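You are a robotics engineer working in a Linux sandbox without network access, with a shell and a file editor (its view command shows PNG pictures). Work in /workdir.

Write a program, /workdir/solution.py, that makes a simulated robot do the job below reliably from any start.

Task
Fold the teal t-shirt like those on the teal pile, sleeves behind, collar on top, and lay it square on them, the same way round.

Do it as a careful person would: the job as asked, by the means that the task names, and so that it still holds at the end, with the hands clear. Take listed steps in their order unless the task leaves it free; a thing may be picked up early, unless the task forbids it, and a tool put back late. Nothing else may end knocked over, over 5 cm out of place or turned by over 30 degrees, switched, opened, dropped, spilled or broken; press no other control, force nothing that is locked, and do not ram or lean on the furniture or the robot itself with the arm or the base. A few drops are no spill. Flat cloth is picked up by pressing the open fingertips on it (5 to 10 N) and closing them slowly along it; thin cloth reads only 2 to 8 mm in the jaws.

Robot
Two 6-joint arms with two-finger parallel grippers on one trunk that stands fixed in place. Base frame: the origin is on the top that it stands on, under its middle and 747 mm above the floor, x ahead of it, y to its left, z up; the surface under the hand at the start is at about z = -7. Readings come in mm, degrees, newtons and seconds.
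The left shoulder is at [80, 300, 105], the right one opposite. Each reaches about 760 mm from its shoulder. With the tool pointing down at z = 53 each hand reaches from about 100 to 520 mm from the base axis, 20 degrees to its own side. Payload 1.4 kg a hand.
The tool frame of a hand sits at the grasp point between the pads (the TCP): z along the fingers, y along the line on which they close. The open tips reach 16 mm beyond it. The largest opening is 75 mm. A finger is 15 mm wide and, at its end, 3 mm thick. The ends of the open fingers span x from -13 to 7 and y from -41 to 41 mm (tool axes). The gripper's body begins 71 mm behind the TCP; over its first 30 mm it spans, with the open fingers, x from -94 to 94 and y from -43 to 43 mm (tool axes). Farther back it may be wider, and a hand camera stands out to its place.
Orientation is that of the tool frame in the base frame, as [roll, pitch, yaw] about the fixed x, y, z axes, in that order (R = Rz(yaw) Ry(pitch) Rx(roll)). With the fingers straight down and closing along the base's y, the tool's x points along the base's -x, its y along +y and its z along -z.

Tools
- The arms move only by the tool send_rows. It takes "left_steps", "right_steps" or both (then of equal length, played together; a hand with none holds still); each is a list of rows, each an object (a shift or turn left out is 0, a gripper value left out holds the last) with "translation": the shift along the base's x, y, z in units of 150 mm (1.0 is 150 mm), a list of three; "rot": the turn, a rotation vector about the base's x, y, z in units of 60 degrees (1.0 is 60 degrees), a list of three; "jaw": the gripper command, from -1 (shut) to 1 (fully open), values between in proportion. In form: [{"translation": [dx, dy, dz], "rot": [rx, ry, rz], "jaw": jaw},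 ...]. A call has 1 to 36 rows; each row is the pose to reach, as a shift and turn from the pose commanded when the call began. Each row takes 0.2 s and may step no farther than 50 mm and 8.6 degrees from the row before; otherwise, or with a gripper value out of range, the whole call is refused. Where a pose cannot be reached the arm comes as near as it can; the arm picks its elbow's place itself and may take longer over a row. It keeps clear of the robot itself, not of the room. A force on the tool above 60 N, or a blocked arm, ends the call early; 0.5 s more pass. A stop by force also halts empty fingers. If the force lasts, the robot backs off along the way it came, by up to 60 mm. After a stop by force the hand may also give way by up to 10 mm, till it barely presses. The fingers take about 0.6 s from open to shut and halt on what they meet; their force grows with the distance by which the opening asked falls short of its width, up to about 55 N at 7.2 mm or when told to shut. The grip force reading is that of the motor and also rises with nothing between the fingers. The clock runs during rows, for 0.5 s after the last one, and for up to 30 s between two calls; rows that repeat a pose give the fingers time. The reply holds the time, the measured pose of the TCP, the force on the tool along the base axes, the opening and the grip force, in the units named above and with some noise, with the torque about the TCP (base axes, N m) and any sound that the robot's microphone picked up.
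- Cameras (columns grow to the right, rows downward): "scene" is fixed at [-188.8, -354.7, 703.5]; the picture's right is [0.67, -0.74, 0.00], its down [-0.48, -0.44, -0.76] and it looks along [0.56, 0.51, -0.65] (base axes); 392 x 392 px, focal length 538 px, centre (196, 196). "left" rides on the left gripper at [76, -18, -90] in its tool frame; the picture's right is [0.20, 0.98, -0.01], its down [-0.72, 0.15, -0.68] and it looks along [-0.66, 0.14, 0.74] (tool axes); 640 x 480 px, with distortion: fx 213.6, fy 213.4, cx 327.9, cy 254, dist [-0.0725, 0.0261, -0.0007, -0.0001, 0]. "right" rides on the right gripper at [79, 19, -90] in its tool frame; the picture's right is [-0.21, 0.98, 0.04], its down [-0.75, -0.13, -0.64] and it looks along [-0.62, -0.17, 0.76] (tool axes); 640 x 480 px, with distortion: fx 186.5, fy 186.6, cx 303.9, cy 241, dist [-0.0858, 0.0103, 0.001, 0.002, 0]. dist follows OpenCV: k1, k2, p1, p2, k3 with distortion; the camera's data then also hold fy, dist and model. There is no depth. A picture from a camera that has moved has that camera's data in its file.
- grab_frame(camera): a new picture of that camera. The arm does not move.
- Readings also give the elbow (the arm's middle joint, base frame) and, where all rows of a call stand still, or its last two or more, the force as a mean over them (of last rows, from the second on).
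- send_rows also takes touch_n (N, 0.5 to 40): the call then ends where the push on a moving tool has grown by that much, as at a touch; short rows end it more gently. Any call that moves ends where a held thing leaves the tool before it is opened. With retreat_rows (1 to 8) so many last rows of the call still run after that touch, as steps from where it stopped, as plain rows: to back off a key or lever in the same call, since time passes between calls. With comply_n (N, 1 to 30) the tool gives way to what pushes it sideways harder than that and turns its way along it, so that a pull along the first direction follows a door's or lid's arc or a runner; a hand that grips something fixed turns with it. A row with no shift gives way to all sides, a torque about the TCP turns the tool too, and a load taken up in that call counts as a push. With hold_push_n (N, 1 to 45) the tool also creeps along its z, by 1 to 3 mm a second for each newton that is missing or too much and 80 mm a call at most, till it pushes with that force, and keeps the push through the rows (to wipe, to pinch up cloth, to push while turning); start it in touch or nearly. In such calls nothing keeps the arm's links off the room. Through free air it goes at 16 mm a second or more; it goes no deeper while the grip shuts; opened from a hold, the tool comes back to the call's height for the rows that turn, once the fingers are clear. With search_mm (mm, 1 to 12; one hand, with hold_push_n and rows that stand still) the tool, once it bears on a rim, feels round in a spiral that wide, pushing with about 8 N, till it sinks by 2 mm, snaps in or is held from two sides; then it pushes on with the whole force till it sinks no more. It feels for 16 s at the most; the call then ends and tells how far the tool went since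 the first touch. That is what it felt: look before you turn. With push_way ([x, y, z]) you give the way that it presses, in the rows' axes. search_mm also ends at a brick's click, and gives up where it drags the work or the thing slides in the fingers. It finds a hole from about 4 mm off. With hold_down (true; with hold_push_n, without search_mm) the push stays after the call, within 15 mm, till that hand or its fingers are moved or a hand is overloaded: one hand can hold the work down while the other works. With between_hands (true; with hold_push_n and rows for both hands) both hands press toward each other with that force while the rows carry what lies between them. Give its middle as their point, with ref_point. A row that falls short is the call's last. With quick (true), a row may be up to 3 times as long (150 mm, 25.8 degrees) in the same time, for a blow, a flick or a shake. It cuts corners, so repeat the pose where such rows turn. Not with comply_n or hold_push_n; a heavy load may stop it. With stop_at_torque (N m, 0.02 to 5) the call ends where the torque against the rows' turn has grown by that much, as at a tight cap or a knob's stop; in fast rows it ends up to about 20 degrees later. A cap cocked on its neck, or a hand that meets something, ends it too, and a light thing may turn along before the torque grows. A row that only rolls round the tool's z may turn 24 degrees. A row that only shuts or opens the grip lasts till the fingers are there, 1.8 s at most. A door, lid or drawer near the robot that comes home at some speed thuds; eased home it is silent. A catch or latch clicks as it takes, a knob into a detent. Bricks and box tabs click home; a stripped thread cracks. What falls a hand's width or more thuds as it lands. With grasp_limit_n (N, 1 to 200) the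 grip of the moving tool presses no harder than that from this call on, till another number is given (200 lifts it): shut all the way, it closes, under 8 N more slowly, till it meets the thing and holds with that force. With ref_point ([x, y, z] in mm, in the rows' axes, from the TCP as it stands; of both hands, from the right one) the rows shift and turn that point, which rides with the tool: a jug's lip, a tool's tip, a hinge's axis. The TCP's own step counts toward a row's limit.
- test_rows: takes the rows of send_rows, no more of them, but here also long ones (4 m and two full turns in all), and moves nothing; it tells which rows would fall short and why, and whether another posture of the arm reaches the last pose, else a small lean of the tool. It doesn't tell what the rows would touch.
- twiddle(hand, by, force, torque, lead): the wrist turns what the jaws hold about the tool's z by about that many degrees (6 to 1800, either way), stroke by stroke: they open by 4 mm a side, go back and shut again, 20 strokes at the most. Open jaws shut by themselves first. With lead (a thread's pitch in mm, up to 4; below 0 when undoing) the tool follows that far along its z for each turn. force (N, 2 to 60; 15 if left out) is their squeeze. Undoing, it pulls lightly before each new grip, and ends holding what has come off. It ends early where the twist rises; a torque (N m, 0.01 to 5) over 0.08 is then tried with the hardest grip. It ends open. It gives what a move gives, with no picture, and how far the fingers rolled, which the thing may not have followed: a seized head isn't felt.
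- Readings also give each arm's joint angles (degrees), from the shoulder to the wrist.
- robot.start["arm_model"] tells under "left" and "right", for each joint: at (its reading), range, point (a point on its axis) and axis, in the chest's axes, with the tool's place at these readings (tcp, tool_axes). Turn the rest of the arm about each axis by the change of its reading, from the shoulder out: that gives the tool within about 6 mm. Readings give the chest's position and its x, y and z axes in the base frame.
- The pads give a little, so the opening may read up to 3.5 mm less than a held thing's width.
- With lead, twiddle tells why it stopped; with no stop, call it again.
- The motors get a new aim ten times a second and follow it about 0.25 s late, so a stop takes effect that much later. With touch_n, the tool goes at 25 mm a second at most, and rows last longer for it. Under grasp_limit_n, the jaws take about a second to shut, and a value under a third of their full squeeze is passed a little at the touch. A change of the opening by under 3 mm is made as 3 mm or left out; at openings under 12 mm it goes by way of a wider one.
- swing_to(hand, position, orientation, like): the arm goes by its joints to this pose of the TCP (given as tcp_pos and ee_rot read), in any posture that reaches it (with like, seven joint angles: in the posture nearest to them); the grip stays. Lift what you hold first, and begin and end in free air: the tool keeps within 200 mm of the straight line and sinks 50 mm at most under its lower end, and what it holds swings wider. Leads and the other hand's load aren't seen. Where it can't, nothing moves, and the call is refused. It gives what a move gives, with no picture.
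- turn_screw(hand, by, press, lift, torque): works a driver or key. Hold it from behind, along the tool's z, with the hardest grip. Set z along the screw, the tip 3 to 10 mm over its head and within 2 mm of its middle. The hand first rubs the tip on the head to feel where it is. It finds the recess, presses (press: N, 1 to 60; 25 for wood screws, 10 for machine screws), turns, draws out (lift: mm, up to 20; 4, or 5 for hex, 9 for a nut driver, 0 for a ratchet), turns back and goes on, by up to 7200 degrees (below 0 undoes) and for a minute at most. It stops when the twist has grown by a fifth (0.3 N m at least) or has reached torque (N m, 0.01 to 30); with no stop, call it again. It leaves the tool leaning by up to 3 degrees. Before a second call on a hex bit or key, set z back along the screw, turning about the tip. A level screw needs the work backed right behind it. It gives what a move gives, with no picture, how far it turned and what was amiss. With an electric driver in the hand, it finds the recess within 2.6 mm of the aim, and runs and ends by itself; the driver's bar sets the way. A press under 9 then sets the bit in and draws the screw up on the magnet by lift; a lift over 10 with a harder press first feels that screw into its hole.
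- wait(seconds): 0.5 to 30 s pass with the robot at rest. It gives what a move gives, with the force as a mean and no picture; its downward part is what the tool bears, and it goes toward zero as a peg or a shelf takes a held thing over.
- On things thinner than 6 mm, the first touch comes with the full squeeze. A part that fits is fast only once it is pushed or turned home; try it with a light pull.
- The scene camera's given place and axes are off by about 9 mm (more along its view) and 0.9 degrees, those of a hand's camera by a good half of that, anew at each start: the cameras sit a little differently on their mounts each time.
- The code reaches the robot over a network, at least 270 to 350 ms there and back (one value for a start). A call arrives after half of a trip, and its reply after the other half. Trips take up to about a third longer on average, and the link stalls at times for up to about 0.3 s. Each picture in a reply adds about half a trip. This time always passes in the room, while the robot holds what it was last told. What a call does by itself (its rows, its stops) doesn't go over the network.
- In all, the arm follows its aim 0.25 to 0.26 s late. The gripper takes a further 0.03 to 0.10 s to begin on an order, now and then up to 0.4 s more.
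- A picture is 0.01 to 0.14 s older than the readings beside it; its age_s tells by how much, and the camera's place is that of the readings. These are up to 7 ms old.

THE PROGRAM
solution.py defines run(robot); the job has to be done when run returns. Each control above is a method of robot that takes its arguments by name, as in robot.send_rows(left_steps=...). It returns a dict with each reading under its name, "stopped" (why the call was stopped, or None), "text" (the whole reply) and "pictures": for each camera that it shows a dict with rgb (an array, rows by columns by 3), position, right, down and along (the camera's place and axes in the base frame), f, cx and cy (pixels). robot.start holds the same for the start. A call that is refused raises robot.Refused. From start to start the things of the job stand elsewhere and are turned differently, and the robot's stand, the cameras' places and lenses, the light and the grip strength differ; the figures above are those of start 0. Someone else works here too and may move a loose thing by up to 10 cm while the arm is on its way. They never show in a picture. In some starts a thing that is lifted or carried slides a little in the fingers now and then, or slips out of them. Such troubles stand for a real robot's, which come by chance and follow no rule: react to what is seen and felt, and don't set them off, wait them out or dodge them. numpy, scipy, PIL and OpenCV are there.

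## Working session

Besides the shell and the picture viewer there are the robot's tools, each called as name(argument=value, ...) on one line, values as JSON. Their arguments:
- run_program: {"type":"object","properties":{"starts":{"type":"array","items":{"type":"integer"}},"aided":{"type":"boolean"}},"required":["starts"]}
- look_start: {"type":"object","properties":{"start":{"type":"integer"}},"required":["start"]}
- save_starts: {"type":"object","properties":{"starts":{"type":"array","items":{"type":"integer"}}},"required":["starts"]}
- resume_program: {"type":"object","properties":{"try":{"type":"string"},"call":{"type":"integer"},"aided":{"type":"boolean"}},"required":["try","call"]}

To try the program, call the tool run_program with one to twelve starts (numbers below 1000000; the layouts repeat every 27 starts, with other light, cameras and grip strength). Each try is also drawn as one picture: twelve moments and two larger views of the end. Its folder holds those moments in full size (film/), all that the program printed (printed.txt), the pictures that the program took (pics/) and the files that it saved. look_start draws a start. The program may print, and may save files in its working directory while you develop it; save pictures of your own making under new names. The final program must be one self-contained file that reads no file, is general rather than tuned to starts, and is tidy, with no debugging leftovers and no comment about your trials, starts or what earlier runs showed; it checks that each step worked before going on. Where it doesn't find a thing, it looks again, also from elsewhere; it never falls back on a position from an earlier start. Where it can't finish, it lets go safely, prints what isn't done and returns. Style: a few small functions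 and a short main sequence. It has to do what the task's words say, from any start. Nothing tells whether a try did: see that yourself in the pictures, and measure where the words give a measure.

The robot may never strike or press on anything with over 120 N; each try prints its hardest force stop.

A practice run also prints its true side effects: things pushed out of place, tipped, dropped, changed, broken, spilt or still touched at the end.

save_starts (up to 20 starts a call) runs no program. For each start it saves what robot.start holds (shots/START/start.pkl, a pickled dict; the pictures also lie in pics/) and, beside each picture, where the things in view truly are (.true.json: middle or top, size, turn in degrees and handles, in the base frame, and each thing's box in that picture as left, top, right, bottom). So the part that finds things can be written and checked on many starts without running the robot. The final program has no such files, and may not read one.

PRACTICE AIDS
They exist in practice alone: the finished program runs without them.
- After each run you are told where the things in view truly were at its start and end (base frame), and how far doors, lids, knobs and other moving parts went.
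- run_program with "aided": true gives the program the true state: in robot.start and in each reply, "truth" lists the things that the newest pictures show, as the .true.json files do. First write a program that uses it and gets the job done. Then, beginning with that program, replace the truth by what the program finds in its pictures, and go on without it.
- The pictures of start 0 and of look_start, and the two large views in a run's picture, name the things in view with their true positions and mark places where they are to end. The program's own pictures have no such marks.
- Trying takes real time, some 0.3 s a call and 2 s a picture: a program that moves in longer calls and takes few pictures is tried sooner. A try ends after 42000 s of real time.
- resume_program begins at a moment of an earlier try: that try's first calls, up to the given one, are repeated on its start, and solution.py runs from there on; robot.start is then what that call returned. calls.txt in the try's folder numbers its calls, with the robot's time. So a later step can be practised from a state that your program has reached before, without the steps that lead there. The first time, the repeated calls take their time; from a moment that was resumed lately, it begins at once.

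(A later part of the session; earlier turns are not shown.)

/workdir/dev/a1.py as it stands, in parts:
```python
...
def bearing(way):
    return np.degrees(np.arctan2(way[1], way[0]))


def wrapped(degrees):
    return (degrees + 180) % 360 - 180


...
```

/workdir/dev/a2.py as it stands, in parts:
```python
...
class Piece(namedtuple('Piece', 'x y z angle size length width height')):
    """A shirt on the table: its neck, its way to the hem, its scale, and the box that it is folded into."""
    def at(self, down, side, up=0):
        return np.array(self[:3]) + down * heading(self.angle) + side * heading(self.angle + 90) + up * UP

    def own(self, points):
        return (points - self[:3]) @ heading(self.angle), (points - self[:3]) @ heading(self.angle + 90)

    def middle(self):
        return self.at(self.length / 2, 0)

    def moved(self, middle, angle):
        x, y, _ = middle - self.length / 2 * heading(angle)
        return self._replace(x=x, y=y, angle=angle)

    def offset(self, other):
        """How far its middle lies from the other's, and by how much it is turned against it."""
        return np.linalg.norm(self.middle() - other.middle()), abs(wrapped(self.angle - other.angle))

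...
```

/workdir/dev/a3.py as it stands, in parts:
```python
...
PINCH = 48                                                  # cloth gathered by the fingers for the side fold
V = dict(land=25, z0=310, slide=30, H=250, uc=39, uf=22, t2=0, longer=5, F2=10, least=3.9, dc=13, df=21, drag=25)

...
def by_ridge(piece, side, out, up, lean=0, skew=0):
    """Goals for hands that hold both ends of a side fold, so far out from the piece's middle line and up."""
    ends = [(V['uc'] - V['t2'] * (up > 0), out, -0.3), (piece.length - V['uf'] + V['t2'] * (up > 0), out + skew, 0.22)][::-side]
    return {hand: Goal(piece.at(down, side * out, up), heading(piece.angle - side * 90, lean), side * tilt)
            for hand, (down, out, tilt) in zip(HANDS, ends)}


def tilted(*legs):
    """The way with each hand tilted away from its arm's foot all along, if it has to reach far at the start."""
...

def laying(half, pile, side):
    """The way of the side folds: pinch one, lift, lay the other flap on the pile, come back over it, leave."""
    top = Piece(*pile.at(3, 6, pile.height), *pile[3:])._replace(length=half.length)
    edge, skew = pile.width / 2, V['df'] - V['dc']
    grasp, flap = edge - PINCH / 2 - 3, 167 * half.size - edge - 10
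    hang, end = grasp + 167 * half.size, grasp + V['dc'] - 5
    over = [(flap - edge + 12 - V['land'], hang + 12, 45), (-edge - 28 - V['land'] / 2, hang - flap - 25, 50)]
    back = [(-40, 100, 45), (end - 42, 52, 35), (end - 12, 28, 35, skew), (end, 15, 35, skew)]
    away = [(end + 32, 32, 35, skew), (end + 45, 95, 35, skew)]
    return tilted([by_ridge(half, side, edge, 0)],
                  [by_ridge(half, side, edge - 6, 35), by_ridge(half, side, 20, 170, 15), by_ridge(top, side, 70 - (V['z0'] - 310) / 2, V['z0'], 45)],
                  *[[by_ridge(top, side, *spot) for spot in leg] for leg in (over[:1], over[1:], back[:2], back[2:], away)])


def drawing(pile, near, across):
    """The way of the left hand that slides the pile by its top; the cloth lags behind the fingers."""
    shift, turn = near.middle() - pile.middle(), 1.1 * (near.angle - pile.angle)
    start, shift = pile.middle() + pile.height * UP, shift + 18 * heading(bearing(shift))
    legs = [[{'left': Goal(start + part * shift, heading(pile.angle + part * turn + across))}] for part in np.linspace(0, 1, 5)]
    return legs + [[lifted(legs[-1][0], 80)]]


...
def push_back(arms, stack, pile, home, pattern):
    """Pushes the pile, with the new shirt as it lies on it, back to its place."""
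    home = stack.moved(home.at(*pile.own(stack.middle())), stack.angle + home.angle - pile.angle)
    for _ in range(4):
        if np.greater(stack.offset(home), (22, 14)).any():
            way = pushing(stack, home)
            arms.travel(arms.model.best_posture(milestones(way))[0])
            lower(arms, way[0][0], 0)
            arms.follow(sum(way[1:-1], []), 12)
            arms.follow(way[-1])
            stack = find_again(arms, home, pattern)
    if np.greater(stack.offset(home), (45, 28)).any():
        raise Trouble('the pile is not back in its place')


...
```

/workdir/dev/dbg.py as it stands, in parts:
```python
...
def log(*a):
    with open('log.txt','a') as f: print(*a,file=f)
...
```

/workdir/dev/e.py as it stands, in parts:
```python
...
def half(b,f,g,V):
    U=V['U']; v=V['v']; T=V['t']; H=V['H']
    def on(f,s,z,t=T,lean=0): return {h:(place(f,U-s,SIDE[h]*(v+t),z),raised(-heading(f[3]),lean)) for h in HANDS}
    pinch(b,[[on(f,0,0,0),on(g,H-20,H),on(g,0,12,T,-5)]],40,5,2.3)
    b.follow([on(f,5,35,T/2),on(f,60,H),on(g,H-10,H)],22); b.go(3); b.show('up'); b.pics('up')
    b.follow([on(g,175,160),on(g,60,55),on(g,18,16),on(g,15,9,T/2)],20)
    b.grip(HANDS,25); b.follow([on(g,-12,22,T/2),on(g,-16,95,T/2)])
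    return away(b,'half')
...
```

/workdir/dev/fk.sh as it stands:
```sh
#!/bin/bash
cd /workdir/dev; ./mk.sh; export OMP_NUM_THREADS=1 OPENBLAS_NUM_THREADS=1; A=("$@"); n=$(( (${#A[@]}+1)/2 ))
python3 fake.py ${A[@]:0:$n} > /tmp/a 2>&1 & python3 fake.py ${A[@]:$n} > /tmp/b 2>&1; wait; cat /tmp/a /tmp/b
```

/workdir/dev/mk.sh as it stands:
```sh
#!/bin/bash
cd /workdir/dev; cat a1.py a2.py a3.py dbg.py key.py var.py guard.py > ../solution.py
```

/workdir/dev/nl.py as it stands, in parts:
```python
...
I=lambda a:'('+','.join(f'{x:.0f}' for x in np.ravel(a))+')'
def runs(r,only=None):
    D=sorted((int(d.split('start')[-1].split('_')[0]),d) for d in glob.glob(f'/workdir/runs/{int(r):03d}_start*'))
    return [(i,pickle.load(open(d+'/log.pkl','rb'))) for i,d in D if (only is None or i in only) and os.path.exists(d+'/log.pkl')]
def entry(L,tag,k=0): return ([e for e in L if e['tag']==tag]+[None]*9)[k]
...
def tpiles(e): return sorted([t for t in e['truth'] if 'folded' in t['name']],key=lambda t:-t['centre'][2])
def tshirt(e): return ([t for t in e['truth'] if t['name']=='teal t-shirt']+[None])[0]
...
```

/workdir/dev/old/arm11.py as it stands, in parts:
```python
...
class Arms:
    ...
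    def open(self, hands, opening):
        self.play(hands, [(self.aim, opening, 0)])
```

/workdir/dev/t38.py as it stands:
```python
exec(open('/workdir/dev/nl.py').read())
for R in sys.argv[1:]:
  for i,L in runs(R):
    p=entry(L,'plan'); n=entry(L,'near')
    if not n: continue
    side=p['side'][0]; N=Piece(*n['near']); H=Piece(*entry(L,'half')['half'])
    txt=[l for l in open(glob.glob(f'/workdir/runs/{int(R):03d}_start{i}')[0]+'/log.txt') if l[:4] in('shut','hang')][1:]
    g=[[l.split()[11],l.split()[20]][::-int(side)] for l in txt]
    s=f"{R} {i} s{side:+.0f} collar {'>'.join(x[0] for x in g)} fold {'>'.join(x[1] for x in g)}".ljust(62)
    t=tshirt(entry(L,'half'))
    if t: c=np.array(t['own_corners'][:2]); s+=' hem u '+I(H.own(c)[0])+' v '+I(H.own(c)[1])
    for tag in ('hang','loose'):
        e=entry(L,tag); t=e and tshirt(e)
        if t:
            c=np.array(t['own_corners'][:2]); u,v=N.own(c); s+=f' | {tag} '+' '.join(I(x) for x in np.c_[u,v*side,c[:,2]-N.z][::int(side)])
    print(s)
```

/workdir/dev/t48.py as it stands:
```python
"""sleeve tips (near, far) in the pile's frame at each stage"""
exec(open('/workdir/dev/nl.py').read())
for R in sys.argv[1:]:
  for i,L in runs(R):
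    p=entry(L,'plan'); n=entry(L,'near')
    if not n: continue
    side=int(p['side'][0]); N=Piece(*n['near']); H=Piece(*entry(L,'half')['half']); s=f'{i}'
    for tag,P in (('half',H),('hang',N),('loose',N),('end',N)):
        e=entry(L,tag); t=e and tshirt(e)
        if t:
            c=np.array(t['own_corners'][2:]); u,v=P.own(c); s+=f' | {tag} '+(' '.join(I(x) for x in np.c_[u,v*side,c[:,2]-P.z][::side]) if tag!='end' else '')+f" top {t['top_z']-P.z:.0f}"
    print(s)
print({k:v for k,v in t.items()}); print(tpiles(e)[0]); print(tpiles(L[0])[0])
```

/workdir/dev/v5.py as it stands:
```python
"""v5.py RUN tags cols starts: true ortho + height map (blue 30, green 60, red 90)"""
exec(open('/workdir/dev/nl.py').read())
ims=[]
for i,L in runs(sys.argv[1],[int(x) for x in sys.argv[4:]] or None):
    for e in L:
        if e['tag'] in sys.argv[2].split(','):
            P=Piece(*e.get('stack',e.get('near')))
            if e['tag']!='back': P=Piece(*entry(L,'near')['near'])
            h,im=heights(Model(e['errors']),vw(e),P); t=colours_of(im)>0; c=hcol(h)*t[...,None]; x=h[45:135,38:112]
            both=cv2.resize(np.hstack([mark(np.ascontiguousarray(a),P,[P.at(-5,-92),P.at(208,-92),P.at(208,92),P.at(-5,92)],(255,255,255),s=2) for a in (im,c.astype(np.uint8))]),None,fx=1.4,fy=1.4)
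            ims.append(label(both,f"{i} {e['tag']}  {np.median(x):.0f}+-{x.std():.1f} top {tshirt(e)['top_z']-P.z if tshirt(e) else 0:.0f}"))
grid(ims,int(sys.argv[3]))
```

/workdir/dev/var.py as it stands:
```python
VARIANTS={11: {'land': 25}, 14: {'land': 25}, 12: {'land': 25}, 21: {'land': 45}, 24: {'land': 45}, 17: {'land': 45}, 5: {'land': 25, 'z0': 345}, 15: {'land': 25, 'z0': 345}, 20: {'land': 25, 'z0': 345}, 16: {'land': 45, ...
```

run_program(starts=[1085,1091,1092,1094,1095,1096,1097,1098,1100,1101,1102,1104], aided=true)

```text
start 1085: the program ran to its end; ended at 283 s after 118 calls; force stops 0; side effects: none; picture: runs/023_start1085/film.png
truly, at the start (base frame, mm): teal t-shirt middle [296.0, 12.0, 1.0], its own corners (two of the hem, then the upper outer ends) [[388.0, -260.0, 0.0], [364.0, 16.0, 14.0], [365.0, 281.0, -1.0], [59.0, -120.0, 0.0]], the middle of its top edge [142.0, 134.0, 0.0], 96% lying open; folded teal t-shirt middle [593.0, 213.0, 28.0]; folded teal t-shirt middle [593.0, 205.0, 8.0]
truly, at the end (base frame, mm): teal t-shirt middle [627.0, 216.0, 36.0], its own corners (two of the hem, then the upper outer ends) [[529.0, 273.0, 31.0], [599.0, 277.0, 28.0], [630.0, 244.0, 29.0], [628.0, 268.0, 43.0]], the middle of its top edge [543.0, 292.0, 33.0], 31% lying open; folded teal t-shirt middle [607.0, 212.0, 19.0]; folded teal t-shirt middle [610.0, 204.0, 5.0]

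start 1091: the program ran to its end; ended at 314 s after 129 calls; force stops 0; side effects: none; picture: runs/023_start1091/film.png
truly, at the start (base frame, mm): teal t-shirt middle [323.0, -125.0, 1.0], its own corners (two of the hem, then the upper outer ends) [[561.0, -282.0, 0.0], [548.0, 51.0, 1.0], [200.0, 123.0, 1.0], [218.0, -381.0, 1.0]], the middle of its top edge [121.0, -132.0, 0.0], 100% lying open; folded teal t-shirt middle [418.0, 244.0, 28.0]; folded teal t-shirt middle [425.0, 239.0, 8.0]
truly, at the end (base frame, mm): teal t-shirt middle [448.0, 223.0, 40.0], its own corners (two of the hem, then the upper outer ends) [[361.0, 204.0, 30.0], [358.0, 216.0, 29.0], [449.0, 171.0, 42.0], [446.0, 224.0, 29.0]], the middle of its top edge [345.0, 184.0, 31.0], 26% lying open; folded teal t-shirt middle [425.0, 229.0, 20.0]; folded teal t-shirt middle [434.0, 227.0, 6.0]

start 1092: the program ran to its end; ended at 287 s after 118 calls; force stops 0; side effects: none; picture: runs/023_start1092/film.png
truly, at the start (base frame, mm): teal t-shirt middle [345.0, -71.0, -2.0], its own corners (two of the hem, then the upper outer ends) [[583.0, -222.0, -4.0], [567.0, 111.0, -3.0], [193.0, 133.0, -4.0], [239.0, -321.0, -3.0]], the middle of its top edge [149.0, -70.0, -4.0], 99% lying open; folded teal t-shirt middle [397.0, 334.0, 25.0]; folded teal t-shirt middle [404.0, 330.0, 5.0]
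truly, at the end (base frame, mm): teal t-shirt middle [425.0, 317.0, 33.0], its own corners (two of the hem, then the upper outer ends) [[367.0, 297.0, 26.0], [307.0, 328.0, 25.0], [396.0, 275.0, 36.0], [440.0, 315.0, 29.0]], the middle of its top edge [309.0, 291.0, 32.0], 32% lying open; folded teal t-shirt middle [398.0, 330.0, 18.0]; folded teal t-shirt middle [406.0, 327.0, 2.0]

start 1094: the program ran to its end; ended at 303 s after 129 calls; force stops 0; side effects: none; picture: runs/023_start1094/film.png
truly, at the start (base frame, mm): teal t-shirt middle [357.0, 45.0, -5.0], its own corners (two of the hem, then the upper outer ends) [[615.0, -77.0, -6.0], [555.0, 251.0, -5.0], [199.0, 272.0, -5.0], [291.0, -224.0, -5.0]], the middle of its top edge [158.0, 8.0, -6.0], 100% lying open; folded teal t-shirt middle [386.0, 462.0, 23.0]; folded teal t-shirt middle [394.0, 459.0, 3.0]
truly, at the end (base frame, mm): teal t-shirt middle [394.0, 450.0, 35.0], its own corners (two of the hem, then the upper outer ends) [[309.0, 434.0, 23.0], [299.0, 434.0, 23.0], [400.0, 404.0, 45.0], [351.0, 434.0, 23.0]], the middle of its top edge [290.0, 407.0, 31.0], 26% lying open; folded teal t-shirt middle [382.0, 453.0, 15.0]; folded teal t-shirt middle [390.0, 454.0, 0.0]

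start 1095: the program ran to its end; ended at 364 s after 154 calls; force stops 0; side effects: none; picture: runs/023_start1095/film.png
truly, at the start (base frame, mm): teal t-shirt middle [299.0, -16.0, -5.0], its own corners (two of the hem, then the upper outer ends) [[546.0, -158.0, -5.0], [512.0, 173.0, -5.0], [159.0, 223.0, -4.0], [211.0, -279.0, -4.0]], the middle of its top edge [97.0, -37.0, -5.0], 100% lying open; folded teal t-shirt middle [392.0, 394.0, 23.0]; folded teal t-shirt middle [400.0, 391.0, 3.0]
truly, at the end (base frame, mm): teal t-shirt middle [415.0, 375.0, 31.0], its own corners (two of the hem, then the upper outer ends) [[346.0, 351.0, 24.0], [304.0, 359.0, 26.0], [410.0, 328.0, 42.0], [404.0, 358.0, 27.0]], the middle of its top edge [303.0, 347.0, 30.0], 28% lying open; folded teal t-shirt middle [392.0, 387.0, 15.0]; folded teal t-shirt middle [399.0, 386.0, 0.0]

start 1096: the program ran to its end; ended at 223 s after 99 calls; force stops 0; side effects: none; picture: runs/023_start1096/film.png
truly, at the start (base frame, mm): teal t-shirt middle [482.0, -331.0, -4.0], its own corners (two of the hem, then the upper outer ends) [[746.0, -223.0, -5.0], [464.0, -47.0, -4.0], [208.0, -294.0, -3.0], [635.0, -562.0, -4.0]], the middle of its top edge [375.0, -503.0, -5.0], 100% lying open; folded teal t-shirt middle [253.0, 39.0, 23.0]; folded teal t-shirt middle [261.0, 41.0, 3.0]
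truly, at the end (base frame, mm): teal t-shirt middle [282.0, 46.0, 32.0], its own corners (two of the hem, then the upper outer ends) [[251.0, -13.0, 24.0], [192.0, 5.0, 24.0], [300.0, 3.0, 37.0], [268.0, 66.0, 29.0]], the middle of its top edge [216.0, -46.0, 28.0], 30% lying open; folded teal t-shirt middle [253.0, 39.0, 16.0]; folded teal t-shirt middle [261.0, 41.0, 1.0]

start 1097: the program ran to its end; ended at 337 s after 152 calls; force stops 0; side effects: none; picture: runs/023_start1097/film.png
truly, at the start (base frame, mm): teal t-shirt middle [301.0, -37.0, 0.0], its own corners (two of the hem, then the upper outer ends) [[526.0, -213.0, -1.0], [540.0, 120.0, 0.0], [197.0, 219.0, 0.0], [177.0, -285.0, 0.0]], the middle of its top edge [99.0, -29.0, -1.0], 100% lying open; folded teal t-shirt middle [463.0, 273.0, 27.0]; folded teal t-shirt middle [469.0, 267.0, 7.0]
truly, at the end (base frame, mm): teal t-shirt middle [469.0, 246.0, 34.0], its own corners (two of the hem, then the upper outer ends) [[387.0, 189.0, 26.0], [378.0, 260.0, 28.0], [459.0, 203.0, 44.0], [423.0, 232.0, 30.0]], the middle of its top edge [355.0, 248.0, 35.0], 28% lying open; folded teal t-shirt middle [455.0, 268.0, 19.0]; folded teal t-shirt middle [463.0, 266.0, 4.0]

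start 1098: the program ran to its end; ended at 329 s after 141 calls; force stops 0; side effects: none; picture: runs/023_start1098/film.png
truly, at the start (base frame, mm): teal t-shirt middle [360.0, 69.0, -1.0], its own corners (two of the hem, then the upper outer ends) [[601.0, -85.0, -3.0], [578.0, 247.0, -2.0], [226.0, 306.0, -3.0], [294.0, -104.0, 13.0]], the middle of its top edge [157.0, 51.0, -3.0], 99% lying open; folded teal t-shirt middle [466.0, 358.0, 26.0]; folded teal t-shirt middle [472.0, 353.0, 6.0]
truly, at the end (base frame, mm): teal t-shirt middle [482.0, 349.0, 34.0], its own corners (two of the hem, then the upper outer ends) [[419.0, 333.0, 26.0], [364.0, 380.0, 25.0], [467.0, 304.0, 42.0], [449.0, 334.0, 29.0]], the middle of its top edge [366.0, 340.0, 28.0], 28% lying open; folded teal t-shirt middle [462.0, 366.0, 17.0]; folded teal t-shirt middle [472.0, 365.0, 3.0]

start 1100: the program ran to its end; ended at 312 s after 129 calls; force stops 0; side effects: none; picture: runs/023_start1100/film.png
truly, at the start (base frame, mm): teal t-shirt middle [291.0, 18.0, -1.0], its own corners (two of the hem, then the upper outer ends) [[516.0, -157.0, -1.0], [529.0, 175.0, -1.0], [187.0, 275.0, 0.0], [166.0, -229.0, 0.0]], the middle of its top edge [88.0, 27.0, -1.0], 100% lying open; folded teal t-shirt middle [338.0, 435.0, 27.0]; folded teal t-shirt middle [344.0, 430.0, 7.0]
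truly, at the end (base frame, mm): teal t-shirt middle [351.0, 416.0, 33.0], its own corners (two of the hem, then the upper outer ends) [[281.0, 407.0, 28.0], [237.0, 418.0, 30.0], [336.0, 369.0, 40.0], [337.0, 393.0, 26.0]], the middle of its top edge [235.0, 402.0, 34.0], 30% lying open; folded teal t-shirt middle [331.0, 435.0, 19.0]; folded teal t-shirt middle [338.0, 433.0, 4.0]

start 1101: the program ran to its end; ended at 304 s after 129 calls; force stops 0; side effects: none; picture: runs/023_start1101/film.png
truly, at the start (base frame, mm): teal t-shirt middle [289.0, -34.0, -4.0], its own corners (two of the hem, then the upper outer ends) [[548.0, -155.0, -5.0], [487.0, 172.0, -4.0], [131.0, 193.0, -4.0], [223.0, -303.0, -4.0]], the middle of its top edge [90.0, -71.0, -5.0], 100% lying open; folded teal t-shirt middle [378.0, 401.0, 23.0]; folded teal t-shirt middle [386.0, 398.0, 3.0]
truly, at the end (base frame, mm): teal t-shirt middle [408.0, 386.0, 31.0], its own corners (two of the hem, then the upper outer ends) [[346.0, 331.0, 24.0], [305.0, 361.0, 25.0], [418.0, 338.0, 37.0], [391.0, 394.0, 27.0]], the middle of its top edge [294.0, 351.0, 29.0], 30% lying open; folded teal t-shirt middle [381.0, 397.0, 16.0]; folded teal t-shirt middle [390.0, 395.0, 1.0]

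start 1102: the program ran to its end; ended at 337 s after 141 calls; force stops 0; side effects: none; picture: runs/023_start1102/film.png
truly, at the start (base frame, mm): teal t-shirt middle [317.0, 49.0, -5.0], its own corners (two of the hem, then the upper outer ends) [[575.0, -73.0, -5.0], [515.0, 254.0, -5.0], [159.0, 277.0, -4.0], [249.0, -219.0, -4.0]], the middle of its top edge [117.0, 13.0, -5.0], 100% lying open; folded teal t-shirt middle [326.0, 431.0, 23.0]; folded teal t-shirt middle [332.0, 425.0, 3.0]
truly, at the end (base frame, mm): teal t-shirt middle [344.0, 425.0, 31.0], its own corners (two of the hem, then the upper outer ends) [[266.0, 399.0, 23.0], [245.0, 467.0, 27.0], [321.0, 379.0, 36.0], [323.0, 397.0, 22.0]], the middle of its top edge [230.0, 436.0, 28.0], 29% lying open; folded teal t-shirt middle [331.0, 446.0, 15.0]; folded teal t-shirt middle [339.0, 442.0, 0.0]

start 1104: the program ran to its end; ended at 333 s after 139 calls; force stops 0; side effects: none; picture: runs/023_start1104/film.png
truly, at the start (base frame, mm): teal t-shirt middle [320.0, -9.0, -6.0], its own corners (two of the hem, then the upper outer ends) [[550.0, -176.0, -7.0], [551.0, 156.0, -7.0], [241.0, 192.0, -4.0], [203.0, -259.0, -7.0]], the middle of its top edge [119.0, -6.0, -7.0], 100% lying open; folded teal t-shirt middle [406.0, 356.0, 21.0]; folded teal t-shirt middle [413.0, 352.0, 1.0]
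truly, at the end (base frame, mm): teal t-shirt middle [438.0, 334.0, 28.0], its own corners (two of the hem, then the upper outer ends) [[360.0, 305.0, 23.0], [332.0, 325.0, 23.0], [439.0, 299.0, 38.0], [398.0, 331.0, 22.0]], the middle of its top edge [324.0, 317.0, 27.0], 29% lying open; folded teal t-shirt middle [420.0, 351.0, 13.0]; folded teal t-shirt middle [428.0, 348.0, -2.0]
```

```bash
cd /workdir/dev && export OMP_NUM_THREADS=1 && cat > t44.py <<'E'
"""final geometry in the pile's frame: u, and v (+ = near side); corners: collar-near, collar-far, fold-far, fold-near"""
exec(open('/workdir/dev/nl.py').read())
for i,L in runs(sys.argv[1],[int(x) for x in sys.argv[2:]] or None):
    n=[e for e in L if e['tag']=='near']; e=entry(L,'end')
    if not e or not tshirt(e): continue
    N=Piece(*n[-1]['near']); s=entry(L,'plan')['side'][0]; f=lambda p:np.c_[N.own(np.array(p,float).reshape(-1,3))]*[1,s]; t=tshirt(e); K=Piece(*e['stack']); l=tshirt(entry(L,'loose'))
    def cs(t):
        c=f(t['corners']); return ''.join(I(c[(c@d).argmax()]) for d in ((-1,1),(-1,-1),(1,-1),(1,1))).ljust(38)
    var=open(glob.glob(f'/workdir/runs/{int(sys.argv[1]):03d}_start{i}')[0]+'/log.txt').readline().split(' ',2)[2].strip().translate(str.maketrans('','',"{}': "))[:24]
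    print(i,var.ljust(14),f"{e['sure'][0]:.0f} print",I(f(K.middle())),f"{s*(K.angle-N.angle):.0f}deg neck",I(f(t['neck'])),'ctr',I(f(l['centre'])),I(f(t['centre'])),cs(t),f"top {l['top_z']-N.z:.0f}>{t['top_z']-N.z:.0f} z {t['centre'][2]-N.z:.0f} open {t['lies_open']}",'pile',*[I(f(x['centre'])) for x in tpiles(e)[:1]],'hems',''.join(I(x) for x in f(t['own_corners'])))
E
python3 t44.py 22;python3 t44.py 23; python3 t38.py 23 | cut -c1-95; grep -h '!!' ../runs/023*/log.txt | cut -c1-200 | head; python3 v5.py 23 end 4
```

```text
1085 None           96 print (103,-10) 0deg neck (-8,-7) ctr (101,-3) (100,-2) (-27,75)(-7,-87)(197,-79)(191,86)      top 89>64 z 42 open 0.28 pile (98,2) hems (1,14)(15,2)(74,10)(69,-48)
1091 None           95 print (108,0) -0deg neck (-5,2) ctr (103,2) (103,-1) (-17,75)(-11,-73)(202,-67)(203,80)     top 90>71 z 43 open 0.26 pile (96,5) hems (15,28)(12,29)(96,-53)(87,-6)
1092 None           95 print (115,1) 3deg neck (5,-10) ctr (116,-8) (116,-9) (-1,69)(21,-107)(208,-94)(215,83)      top 69>54 z 35 open 0.28 pile (101,-3) hems (17,-7)(24,-4)(104,-56)(103,20)
1094 None           93 print (106,4) 0deg neck (2,1) ctr (113,2) (111,1) (14,89)(-9,-53)(209,-51)(208,81)       top 91>72 z 42 open 0.25 pile (102,3) hems (26,4)(43,55)(101,-30)(89,-5)
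1095 None           97 print (114,-4) 2deg neck (6,-1) ctr (114,3) (115,1) (-9,61)(4,-80)(211,-84)(207,88)        top 79>60 z 42 open 0.27 pile (103,12) hems (30,22)(45,42)(97,-50)(95,7)
1096 None           93 print (122,-1) 9deg neck (11,-8) ctr (120,4) (120,4) (6,73)(-2,-69)(221,-76)(206,91)        top 76>59 z 39 open 0.26 pile (100,3) hems (26,25)(30,26)(105,-50)(115,12)
1097 None           97 print (104,10) -1deg neck (-2,17) ctr (111,-1) (111,-2) (13,97)(4,-87)(206,-83)(211,84)        top 72>59 z 39 open 0.29 pile (101,5) hems (23,-11)(15,18)(93,-52)(106,-9)
1098 None           96 print (116,7) 5deg neck (2,12) ctr (116,7) (117,6) (20,101)(20,-86)(218,-66)(213,90)      top 77>63 z 42 open 0.27 pile (102,7) hems (32,16)(43,62)(88,-41)(106,27)
1100 None           96 print (117,4) 9deg neck (4,-11) ctr (116,-14) (116,-14) (-18,71)(8,-90)(218,-107)(199,87)      top 68>53 z 36 open 0.3 pile (102,-1) hems (48,6)(-3,22)(98,-61)(106,0)
1101 None           91 print (105,6) -1deg neck (4,-10) ctr (109,-4) (108,-5) (-15,68)(3,-94)(205,-56)(202,78)       top 93>73 z 40 open 0.26 pile (107,-3) hems (18,10)(-10,30)(101,-57)(96,0)
1102 None           96 print (125,-0) 7deg neck (18,-13) ctr (131,2) (132,-2) (9,67)(13,-82)(227,-98)(214,106)       top 76>63 z 38 open 0.3 pile (106,1) hems (54,3)(25,33)(166,26)(129,-14)
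1104 None           89 print (109,-1) 1deg neck (2,-2) ctr (111,6) (113,4) (1,78)(20,-91)(209,-62)(212,83)        top 78>63 z 38 open 0.26 pile (102,11) hems (20,21)(43,67)(107,-29)(77,8)
1085 land25,z0345   96 print (110,-11) 1deg neck (-3,-6) ctr (111,-10) (110,-13) (-11,78)(22,-124)(213,-109)(204,85)    top 74>60 z 40 open 0.31 pile (99,1) hems (1,21)(47,-38)(92,-37)(73,-51)
1091 land25         93 print (120,-9) 3deg neck (6,-16) ctr (117,-4) (117,-12) (12,73)(18,-100)(217,-82)(217,75)      top 81>61 z 39 open 0.26 pile (96,1) hems (28,-0)(30,12)(100,-63)(115,-12)
1092 land25         93 print (126,-2) 10deg neck (8,-19) ctr (128,-19) (127,-22) (5,69)(45,-116)(236,-115)(215,88)      top 63>52 z 33 open 0.32 pile (103,-4) hems (63,-28)(14,17)(88,-57)(141,-26)
1094 land25         94 print (111,-3) 1deg neck (-0,-0) ctr (112,-1) (112,-6) (10,83)(13,-77)(206,-79)(208,82)       top 84>68 z 40 open 0.26 pile (103,1) hems (28,15)(19,19)(99,-51)(66,-5)
1095 land25,z0345   96 print (118,0) 1deg neck (9,-3) ctr (121,-9) (122,-15) (18,86)(19,-82)(216,-109)(218,82)      top 79>68 z 39 open 0.3 pile (104,3) hems (49,-15)(12,12)(102,-57)(107,-29)
1096 land45,z0345   95 print (118,-7) 5deg neck (9,-15) ctr (122,-13) (122,-20) (-1,65)(18,-106)(219,-120)(206,83)     top 63>55 z 37 open 0.3 pile (100,1) hems (55,-26)(38,33)(96,-58)(131,3)
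1097 land45         97 print (114,3) -0deg neck (1,4) ctr (115,-12) (114,-15) (7,83)(13,-97)(208,-111)(216,90)       top 62>54 z 35 open 0.31 pile (101,5) hems (21,-62)(22,16)(97,-58)(64,-26)
1098 land45,z0345   95 print (118,-6) 4deg neck (1,3) ctr (117,-7) (118,-11) (9,86)(20,-102)(220,-104)(210,84)      top 70>60 z 39 open 0.3 pile (101,6) hems (51,-17)(7,42)(93,-55)(82,-25)
1100 land25,z0345   95 print (116,-3) 6deg neck (3,-15) ctr (118,-23) (118,-26) (2,69)(35,-134)(222,-112)(213,74)      top 60>52 z 33 open 0.31 pile (102,-2) hems (47,-21)(6,3)(94,-69)(98,-47)
1101 land45         95 print (116,-2) 2deg neck (8,-9) ctr (125,-19) (126,-22) (19,76)(28,-119)(220,-123)(222,80)     top 62>50 z 34 open 0.31 pile (106,-1) hems (48,-46)(21,-3)(116,-69)(114,-7)
1102 land45,z0345   96 print (113,1) 1deg neck (4,1) ctr (117,-12) (118,-19) (6,73)(19,-106)(210,-120)(218,69)      top 70>53 z 35 open 0.3 pile (105,2) hems (36,-39)(21,30)(90,-64)(94,-48)
1104 land45         94 print (116,-8) 3deg neck (4,0) ctr (117,-7) (118,-12) (15,87)(25,-108)(215,-103)(218,81)     top 66>54 z 34 open 0.3 pile (104,9) hems (35,-16)(13,13)(109,-47)(78,-4)
23 1085 s-1 collar 5.0>5.0 fold 6.5>4.7                        hem u (3,16) v (-159,136) | hang
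23 1091 s+1 collar 6.5>4.4 fold 6.3>4.6                        hem u (8,38) v (-164,141) | hang
23 1092 s+1 collar 4.6>4.1 fold 6.8>4.3                        hem u (25,26) v (-175,150) | han
23 1094 s+1 collar 4.5>4.2 fold 8.8>3.8                        hem u (13,25) v (-169,152) | han
23 1095 s+1 collar 4.5>4.2 fold 6.1>4.5                        hem u (13,7) v (-165,161) | hang
23 1096 s+1 collar 7.2>6.5 fold 4.2>3.8                        hem u (26,33) v (-167,140) | han
23 1097 s+1 collar 6.0>4.7 fold 6.3>5.0                        hem u (13,19) v (-163,160) | han
23 1098 s+1 collar 5.6>5.3 fold 4.7>4.0                        hem u (16,6) v (-164,159) | hang
23 1100 s+1 collar 6.1>4.3 fold 6.6>4.5                        hem u (12,12) v (-166,155) | han
23 1101 s+1 collar 6.1>4.6 fold 6.7>5.5                        hem u (25,20) v (-173,150) | han
23 1102 s+1 collar 6.0>4.8 fold 6.0>5.0                        hem u (23,25) v (-171,127) | han
23 1104 s+1 collar 5.0>4.5 fold 5.3>4.5                        hem u (10,10) v (-160,164) | han
!!STOP 103.8 None left hand out of reach, approached as far as the arm can: row 34 (row 34: joint 4 at its end (1 is at the shoulder); short by 11.0 mm and 4.0 degrees)
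!!STOP 286.6 None left hand out of reach, approached as far as the arm can: row 21 (row 21: joint 4 at its end (1 is at the shoulder); short by 13.0 mm and 7.0 degrees)
```

View /workdir/dev/m.png

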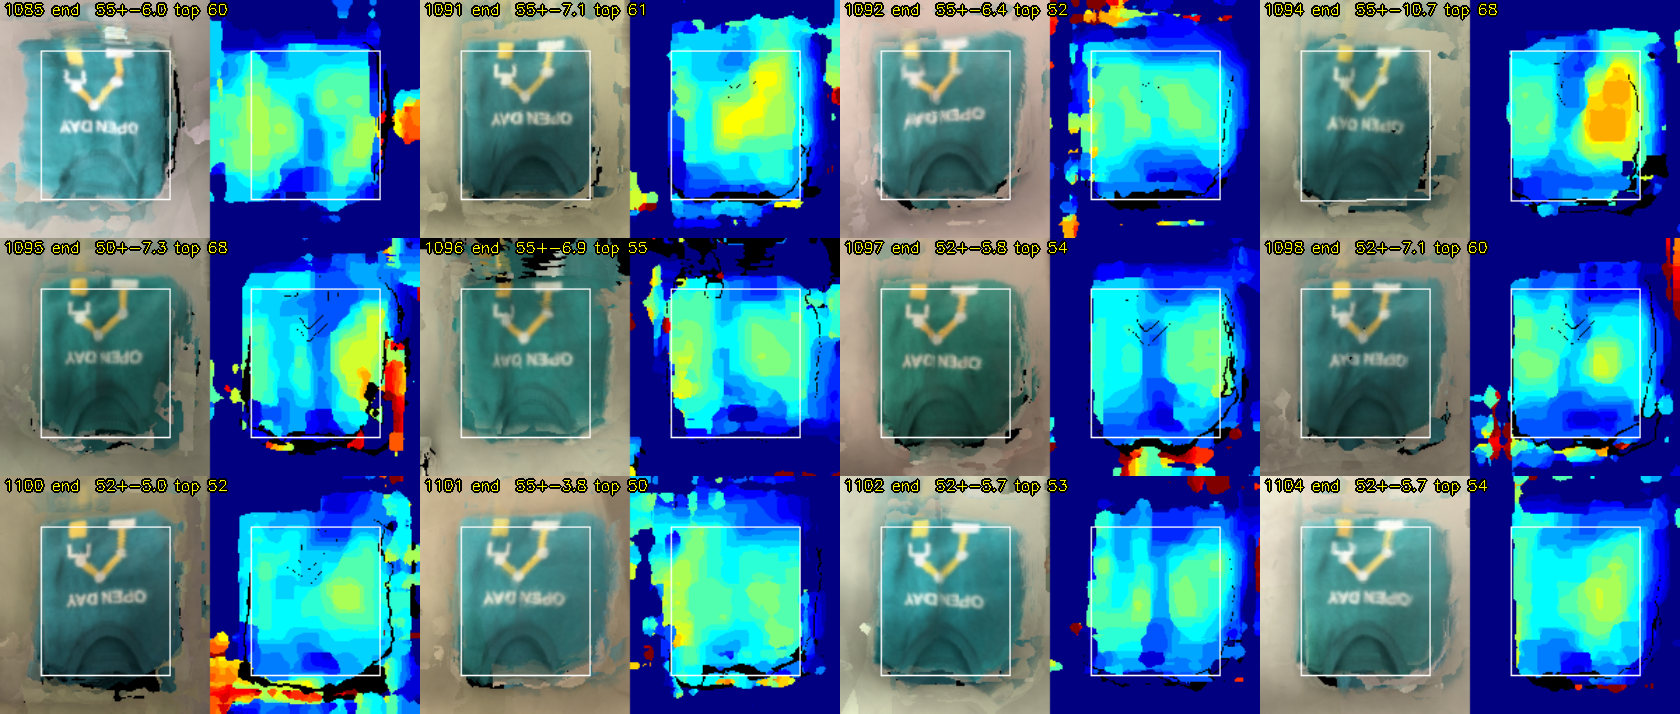

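```bash
cd /workdir/dev && export OMP_NUM_THREADS=1 && sed -i '$d' t48.py && python3 t48.py 23 | cut -d'|' -f1,3,4; for i in 1085 1091 1092 1094 1095 1096 1097 1098 1100 1101 1102 1104; do echo $i $(grep -E '^(hang|over|laid)' ../runs/023_start$i/log.txt | awk '{print $1,$8,$17,"s",$24,$25}'); done; for i in 1095 1097 1104; do grep -E '^(plan|end|back)' ../runs/023_start$i/log.txt | cut -c1-90; done
```

```text
1085 | hang (77,70,241) (82,12,79) top 389 | loose (75,-47,59) (93,-36,40) top 74 
1091 | hang (103,86,192) (99,9,40) top 350 | loose (103,-56,52) (114,-11,30) top 81 
1092 | hang (82,67,205) (109,13,42) top 356 | loose (89,-56,40) (142,-25,32) top 63 
1094 | hang (91,79,198) (69,19,43) top 354 | loose (99,-46,61) (65,-5,28) top 84 
1095 | hang (95,69,233) (101,11,80) top 391 | loose (102,-50,59) (106,-26,36) top 79 
1096 | hang (81,85,242) (94,14,65) top 393 | loose (96,-55,50) (132,5,39) top 63 
1097 | hang (86,78,202) (60,22,48) top 360 | loose (100,-57,52) (65,-24,32) top 62 
1098 | hang (80,64,238) (64,19,82) top 394 | loose (93,-54,50) (81,-24,36) top 70 
1100 | hang (85,59,233) (104,-5,82) top 389 | loose (92,-67,45) (99,-46,27) top 60 
1101 | hang (99,86,199) (62,20,42) top 356 | loose (115,-67,46) (113,-6,30) top 62 
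1102 | hang (92,68,231) (89,12,74) top 387 | loose (91,-61,43) (93,-49,26) top 70 
1104 | hang (101,74,205) (72,19,41) top 353 | loose (110,-45,50) (77,-2,30) top 66 
1085 hang (-3,-6,-5) (-3,-3,-5) s 53.4 42.1 over (-1,3,-0) (-3,3,5) s 51.1 40.1 over (-0,0,-4) (-1,1,3) s 52.3 43.0 laid (2,-1,1) (4,-0,3) s 30.1 33.2
1091 hang (4,2,-6) (-2,8,-0) s 54.4 52.8 over (1,1,0) (-3,-5,4) s 40.9 51.7 over (-3,1,-1) (1,2,-6) s 36.1 49.4 laid (3,-0,2) (5,-1,4) s 33.0 33.4
1092 hang (-7,0,-12) (1,4,1) s 56.7 53.3 over (0,-0,-6) (-2,-2,4) s -56.3 52.1 over (-1,0,4) (-0,2,5) s 56.6 41.3 laid (2,1,1) (-1,1,6) s 33.1 32.5
1094 hang (-2,1,-6) (0,7,2) s 45.2 54.1 over (5,2,4) (0,-2,6) s 35.5 48.7 over (-3,0,-2) (-2,-1,-7) s 35.6 48.9 laid (0,0,3) (1,-0,6) s 33.1 33.5
1095 hang (-0,-3,-4) (1,3,4) s 57.0 52.0 over (1,2,-5) (-4,0,4) s 55.7 42.2 over (-1,2,2) (4,3,7) s 53.9 35.7 laid (3,0,4) (4,-1,8) s 33.4 33.6
1096 hang (-9,-0,-12) (3,-7,-0) s 47.5 44.3 over (3,1,-1) (-3,1,-1) s 40.0 46.7 over (-0,-1,2) (1,1,-2) s 43.0 43.6 laid (1,0,2) (3,-2,2) s 33.1 30.6
1097 hang (-2,1,-8) (-0,4,6) s 47.6 55.4 over (4,-1,3) (-1,-1,8) s 42.1 53.1 over (-4,1,-2) (0,0,-5) s 36.6 49.6 laid (1,2,-1) (3,-0,-0) s 33.0 33.5
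1098 hang (-7,-2,-6) (-0,4,4) s 44.4 55.1 over (7,-0,2) (-4,2,-4) s 35.4 48.3 over (-2,2,1) (-0,-0,4) s 36.1 49.1 laid (4,0,3) (1,-0,5) s 33.2 33.5
1100 hang (-6,-1,-9) (1,5,2) s -56.9 53.8 over (2,2,-3) (-2,0,2) s 56.7 47.3 over (-2,1,1) (-1,-1,3) s 56.3 43.8 laid (3,0,4) (3,-2,4) s 33.2 33.6
1101 hang (-2,2,-8) (0,4,5) s 39.4 54.6 over (2,-0,2) (1,-1,1) s 37.0 50.0 over (-2,-0,2) (-3,-1,-2) s 35.9 48.9 laid (3,-0,3) (3,-1,-5) s 33.3 33.7
1102 hang (-7,-4,-4) (1,7,-0) s 41.1 53.8 over (6,3,-8) (-2,-4,-8) s 32.6 46.9 over (-0,1,9) (-0,-1,10) s 36.8 49.1 laid (2,0,3) (1,0,5) s 32.9 33.5
1104 hang (2,1,-8) (3,2,2) s 40.4 54.4 over (-1,1,1) (-5,0,-2) s 36.1 49.6 over (-2,1,2) (-2,0,4) s 36.3 48.9 laid (1,-0,4) (4,-1,-1) s 33.2 33.8
plan 260 shirt (91,-39,-8,6,1,440,600,2) pile (296,364,-8,17,1,212,184,34) near (377,36,-8
end 3265 stack (381,41,-8,82,1,217,184,54) sure (96)
back 3659 stack (315,346,-8,3,1,217,184,46) sure (94)
back 3931 stack (298,403,-8,14,1,217,184,45) sure (92)
back 4116 stack (311,342,-8,18,1,217,184,45) sure (95)
back 4244 stack (309,349,-8,22,1,217,184,46) sure (95)
plan 146 shirt (96,-31,-0,-2,1,437,600,2) pile (359,275,-0,-2,1,212,184,38) near (402,76,-
end 3464 stack (380,83,-0,75,1,217,184,55) sure (97)
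back 3770 stack (314,267,-0,42,1,217,184,53) sure (98)
back 4043 stack (419,258,-0,29,1,217,184,45) sure (91)
back 4237 stack (395,214,-0,21,1,217,184,51) sure (93)
back 4383 stack (356,251,-0,6,1,217,184,54) sure (95)
plan 237 shirt (115,-8,-6,-1,1,438,600,2) pile (307,336,-6,10,1,212,184,37) near (377,76,-
end 3389 stack (390,75,-6,84,1,217,184,62) sure (94)
back 3648 stack (292,289,-6,40,1,217,184,51) sure (95)
back 3932 stack (356,294,-6,26,1,217,184,53) sure (91)
back 4093 stack (334,306,-6,18,1,217,184,57) sure (92)
```

```bash
cd /workdir/dev && export OMP_NUM_THREADS=1 && cat > t53.py <<'E'
"""push back: effect on the top shirt, and commanded vs achieved"""
exec(open('/workdir/dev/nl.py').read())
for R in sys.argv[1:]:
  for i,L in runs(R):
    E=[e for e in L if e['tag'] in('end','back')]
    if len(E)<2: continue
    o=[]
    for e in (E[0],E[-1]):
        K=Piece(*e['stack']); t=tshirt(e); P=tpiles(e)
        o.append(I(np.ravel(K.own(np.array(t['centre'])))-np.ravel(K.own(np.array(P[0]['centre']))))+f" {t['top_z']-K.z:.0f} {t['lies_open']:.2f}" if t and P else '-')
    pile=Piece(*[e for e in L if e['tag']=='near'][-1]['near']); home=Piece(*entry(L,'plan')['pile']); S=[Piece(*e['stack']) for e in E]
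    home=S[0].moved(home.at(*pile.own(S[0].middle())),S[0].angle+home.angle-pile.angle); m=[]
    for a,b in zip(S,S[1:]):
        w=home.middle()-a.middle(); g=b.middle()-a.middle()
        m.append(f"{np.linalg.norm(w):.0f}@{wrapped(bearing(w)-a.angle):.0f},{home.angle-a.angle:.0f}>{np.linalg.norm(g):.0f}{wrapped(bearing(g)-bearing(w)):+.0f},{b.angle-a.angle:.0f}")
    print(i,' > '.join(o).ljust(36),'|',' | '.join(m),'| left',I(S[-1].offset(home)))
E
python3 t53.py 22 23
```

```text
1085 (2,5) 64 0.28 > (1,7) 65 0.27        | 246@64,9>261+0,11 | left (15,2)
1091 (7,-7) 71 0.26 > (7,-8) 71 0.26      | 96@-26,-66>98-8,-55 | left (14,11)
1092 (14,-6) 54 0.28 > (14,-5) 54 0.28    | 152@-6,-65>178+20,-34 | 64@-75,-31>79+23,-14 | 32@-168,-18>24+37,-10 | left (20,8)
1094 (9,-2) 72 0.25 > (9,-3) 73 0.25      | 280@24,-46>248-1,-47 | 32@80,0>23+0,1 | left (10,1)
1095 (11,-11) 60 0.27 > (13,-11) 60 0.27  | 215@18,-60>179+1,-56 | 37@70,-4>23+5,1 | left (14,4)
1097 (10,-6) 59 0.29 > (9,-8) 60 0.28     | 114@-10,-66>126+31,-29 | 65@-65,-37>77+19,-14 | 26@-160,-23>38+34,-9 | left (22,14)
1098 (15,-3) 63 0.27 > (14,-10) 66 0.26   | 218@-29,-77>268+9,-51 | 62@-116,-25>76+5,-16 | left (15,9)
1100 (13,-15) 53 0.30 > (12,-14) 55 0.30  | 263@9,-82>204+1,-97 | 59@102,14>59+4,19 | left (4,5)
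1101 (1,-2) 73 0.26 > (-1,-2) 73 0.26     | 214@22,-49>203+2,-40 | left (13,10)
1102 (26,-6) 63 0.30 > (26,-5) 63 0.29    | 236@4,-89>200-4,-86 | 40@113,-3>56-5,-5 | left (16,2)
1104 (10,-7) 63 0.26 > (9,-8) 63 0.26     | 175@2,-70>158+0,-63 | left (17,7)
1085 (10,15) 60 0.31 > (10,17) 63 0.31    | 247@64,9>260+0,11 | left (13,2)
1091 (20,-14) 61 0.26 > (19,-14) 63 0.26  | 85@-38,-63>94-10,-47 | 19@124,-16>7+42,-8 | left (14,8)
1092 (20,-22) 52 0.32 > (21,-22) 53 0.32  | 141@-8,-56>142-2,-59 | left (5,3)
1094 (9,-8) 68 0.26 > (9,-8) 68 0.26      | 284@4,-56>222-0,-68 | 62@73,12>57+2,14 | left (5,2)
1095 (18,-19) 68 0.30 > (17,-20) 69 0.28  | 252@6,-64>206-5,-78 | 49@104,15>79-3,10 | 29@-93,4>53+2,5 | 24@86,-0>14+4,3 | left (10,4)
1097 (13,-19) 54 0.31 > (12,-23) 57 0.28  | 108@-22,-77>152+42,-33 | 101@-82,-44>122+26,-13 | 55@-168,-31>60+31,-8 | 31@116,-24>33+27,-15 | left (15,8)
1098 (15,-18) 60 0.30 > (15,-22) 62 0.28  | 203@-27,-77>245+8,-58 | 52@-110,-19>78+1,-11 | 26@83,-8>32+1,-1 | left (6,8)
1100 (14,-26) 52 0.31 > (14,-24) 55 0.30  | 258@13,-82>223+6,-76 | 42@57,-6>40+9,-1 | left (7,4)
1101 (20,-21) 50 0.31 > (20,-21) 50 0.30  | 216@10,-60>196-4,-63 | 25@106,4>17+2,5 | left (8,2)
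1102 (12,-21) 53 0.30 > (12,-22) 53 0.29  | 250@12,-89>230+5,-71 | 27@41,-17>50+8,-8 | 24@-114,-9>11+11,-5 | left (14,4)
1104 (14,-22) 54 0.30 > (12,-22) 55 0.29  | 165@-1,-71>177+16,-44 | 48@-53,-27>80+1,-14 | 32@143,-13>17+18,-8 | left (17,5)
```

```bash
cd /workdir/dev && export OMP_NUM_THREADS=1 && cp a1.py old/a1_023.py && cp a3.py old/a3_023.py && python3 - <<'E'
s=open('a3.py').read()
a=s.index("def laying("); b=s.index("def drawing(")
s=s[:a]+'''def laying(half, pile, side):
    """The way of the side folds: pinch one, lift, lay the other flap on the pile, come back over it, leave."""
    top = Piece(*pile.at(2, 3 + side * V['mid'], pile.height), *pile[3:])._replace(length=half.length)
    edge, skew = pile.width / 2, V['skew']
    flap = 167 * half.size - edge - 10
    hang, end = edge + V['wide'] - PINCH / 2 - 3 + 167 * half.size, edge - 17
    over = [(flap - edge + 12 - V['land'], hang + 12, 45), (-edge - 28 - V['land'] / 2, hang - flap - 25, 50)]
    back = [(-40, 100, 45), (end - 42, 52, 35), (end - 12, 28, 35, skew), (end, 15, 35, skew)]
    away = [(end + 32, 32, 35, skew), (end + 45, 95, 35, skew)]
    return tilted([by_ridge(half, side, edge + V['wide'], 0)],
                  [by_ridge(half, side, edge - 6, 35), by_ridge(half, side, 20, 170, 15), by_ridge(top, side, *V['first'], 45)],
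                  *[[by_ridge(top, side, *spot) for spot in leg] for leg in (V['via'] + over[:1], over[1:], back[:2], back[2:], away)])


'''+s[b:]
a=s.index("V = dict("); b=s.index("\n",a)
s=s[:a]+"V = dict(mid=19, skew=3, wide=4, land=45, first=(70, 310), via=[], slide=30, H=250, uc=39, uf=22, t2=0, longer=5, F2=10, least=3.9, drag=25)"+s[b:]
s=s.replace("(22, 14)","(25, 16)")
open('a3.py','w').write(s)
v={}
for ks,d in (((11,12,16,21),dict(land=45)),((14,20,17,5),dict(first=(98,308),via=[(15,305,45)])),((15,18,22,24),dict(via=[(-5,306,45)]))):
    for k in ks: v[k]=d
open('var.py','w').write(f'VARIANTS={v}\n')
E
./fk.sh 5 11 12 14 15 16 17 18 20 21 22 24
```

```text
5 sim 249 cpu 16 (598,207,-51) (370,180,-51) (345,-105,-56) -1 (0,13,145) (7,63,4,3,8,28) 176s:36floor1.4
11 sim 235 cpu 45 (426,245,8) (395,180,80) (375,-150,28) 1 (0,41,3) (17,10,2,2,10,10) 137s:PILE-6l4
12 sim 237 cpu 45 (405,336,13) (395,180,80) (375,-150,28) 1 (0,41,3) (17,10,2,2,10,10) 138s:PILE-6l4
14 sim 245 cpu 10 (393,465,23) (420,180,80) (330,-135,28) 1 (0,58,2) (9,13,2,1,7,7) 142s:26floor0.4 142s:PILE-17l4 147s:PILE-9l4
15 sim 242 cpu 39 (400,396,16) (395,140,80) (330,-180,28) 1 (0,79,2) (11,6,1,2,7,7) 141s:23stand 141s:PILE-13l4
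16 sim 180 cpu 11 (258,46,56) (258,46,56) (450,-240,56) 1 (28,21,49) (6,56,28,1,1,65) 57s:35floor0.5 102s:50floor0.4
17 sim 239 cpu 41 (471,273,-3) (420,180,80) (360,-135,28) 1 (0,40,2) (14,13,2,1,7,7) 140s:PILE-14l4 145s:PILE-7l4
18 sim 242 cpu 26 (474,358,2) (370,180,80) (390,-135,42) 1 (0,36,52) (20,20,2,1,7,7) 142s:PILE-6l4 143s:PILE-15l4 148s:PILE-10l4
20 sim 242 cpu 26 (346,436,5) (420,180,80) (345,-135,28) 1 (2,46,2) (11,13,2,1,7,7) 141s:PILE-15l4 146s:PILE-7l4
21 sim 241 cpu 41 (386,404,20) (395,180,80) (375,-150,28) 1 (0,41,3) (17,10,2,2,10,10) 140s:PILE-6l4
22 sim 241 cpu 27 (334,431,-3) (370,180,80) (390,-135,42) 1 (0,36,52) (20,20,2,1,7,7) 140s:PILE-6l4 141s:PILE-15l4 146s:PILE-10l4
24 sim 241 cpu 36 (414,357,9) (395,180,80) (375,-150,28) 1 (0,42,3) (17,10,2,2,10,10) 140s:PILE-6l4
```

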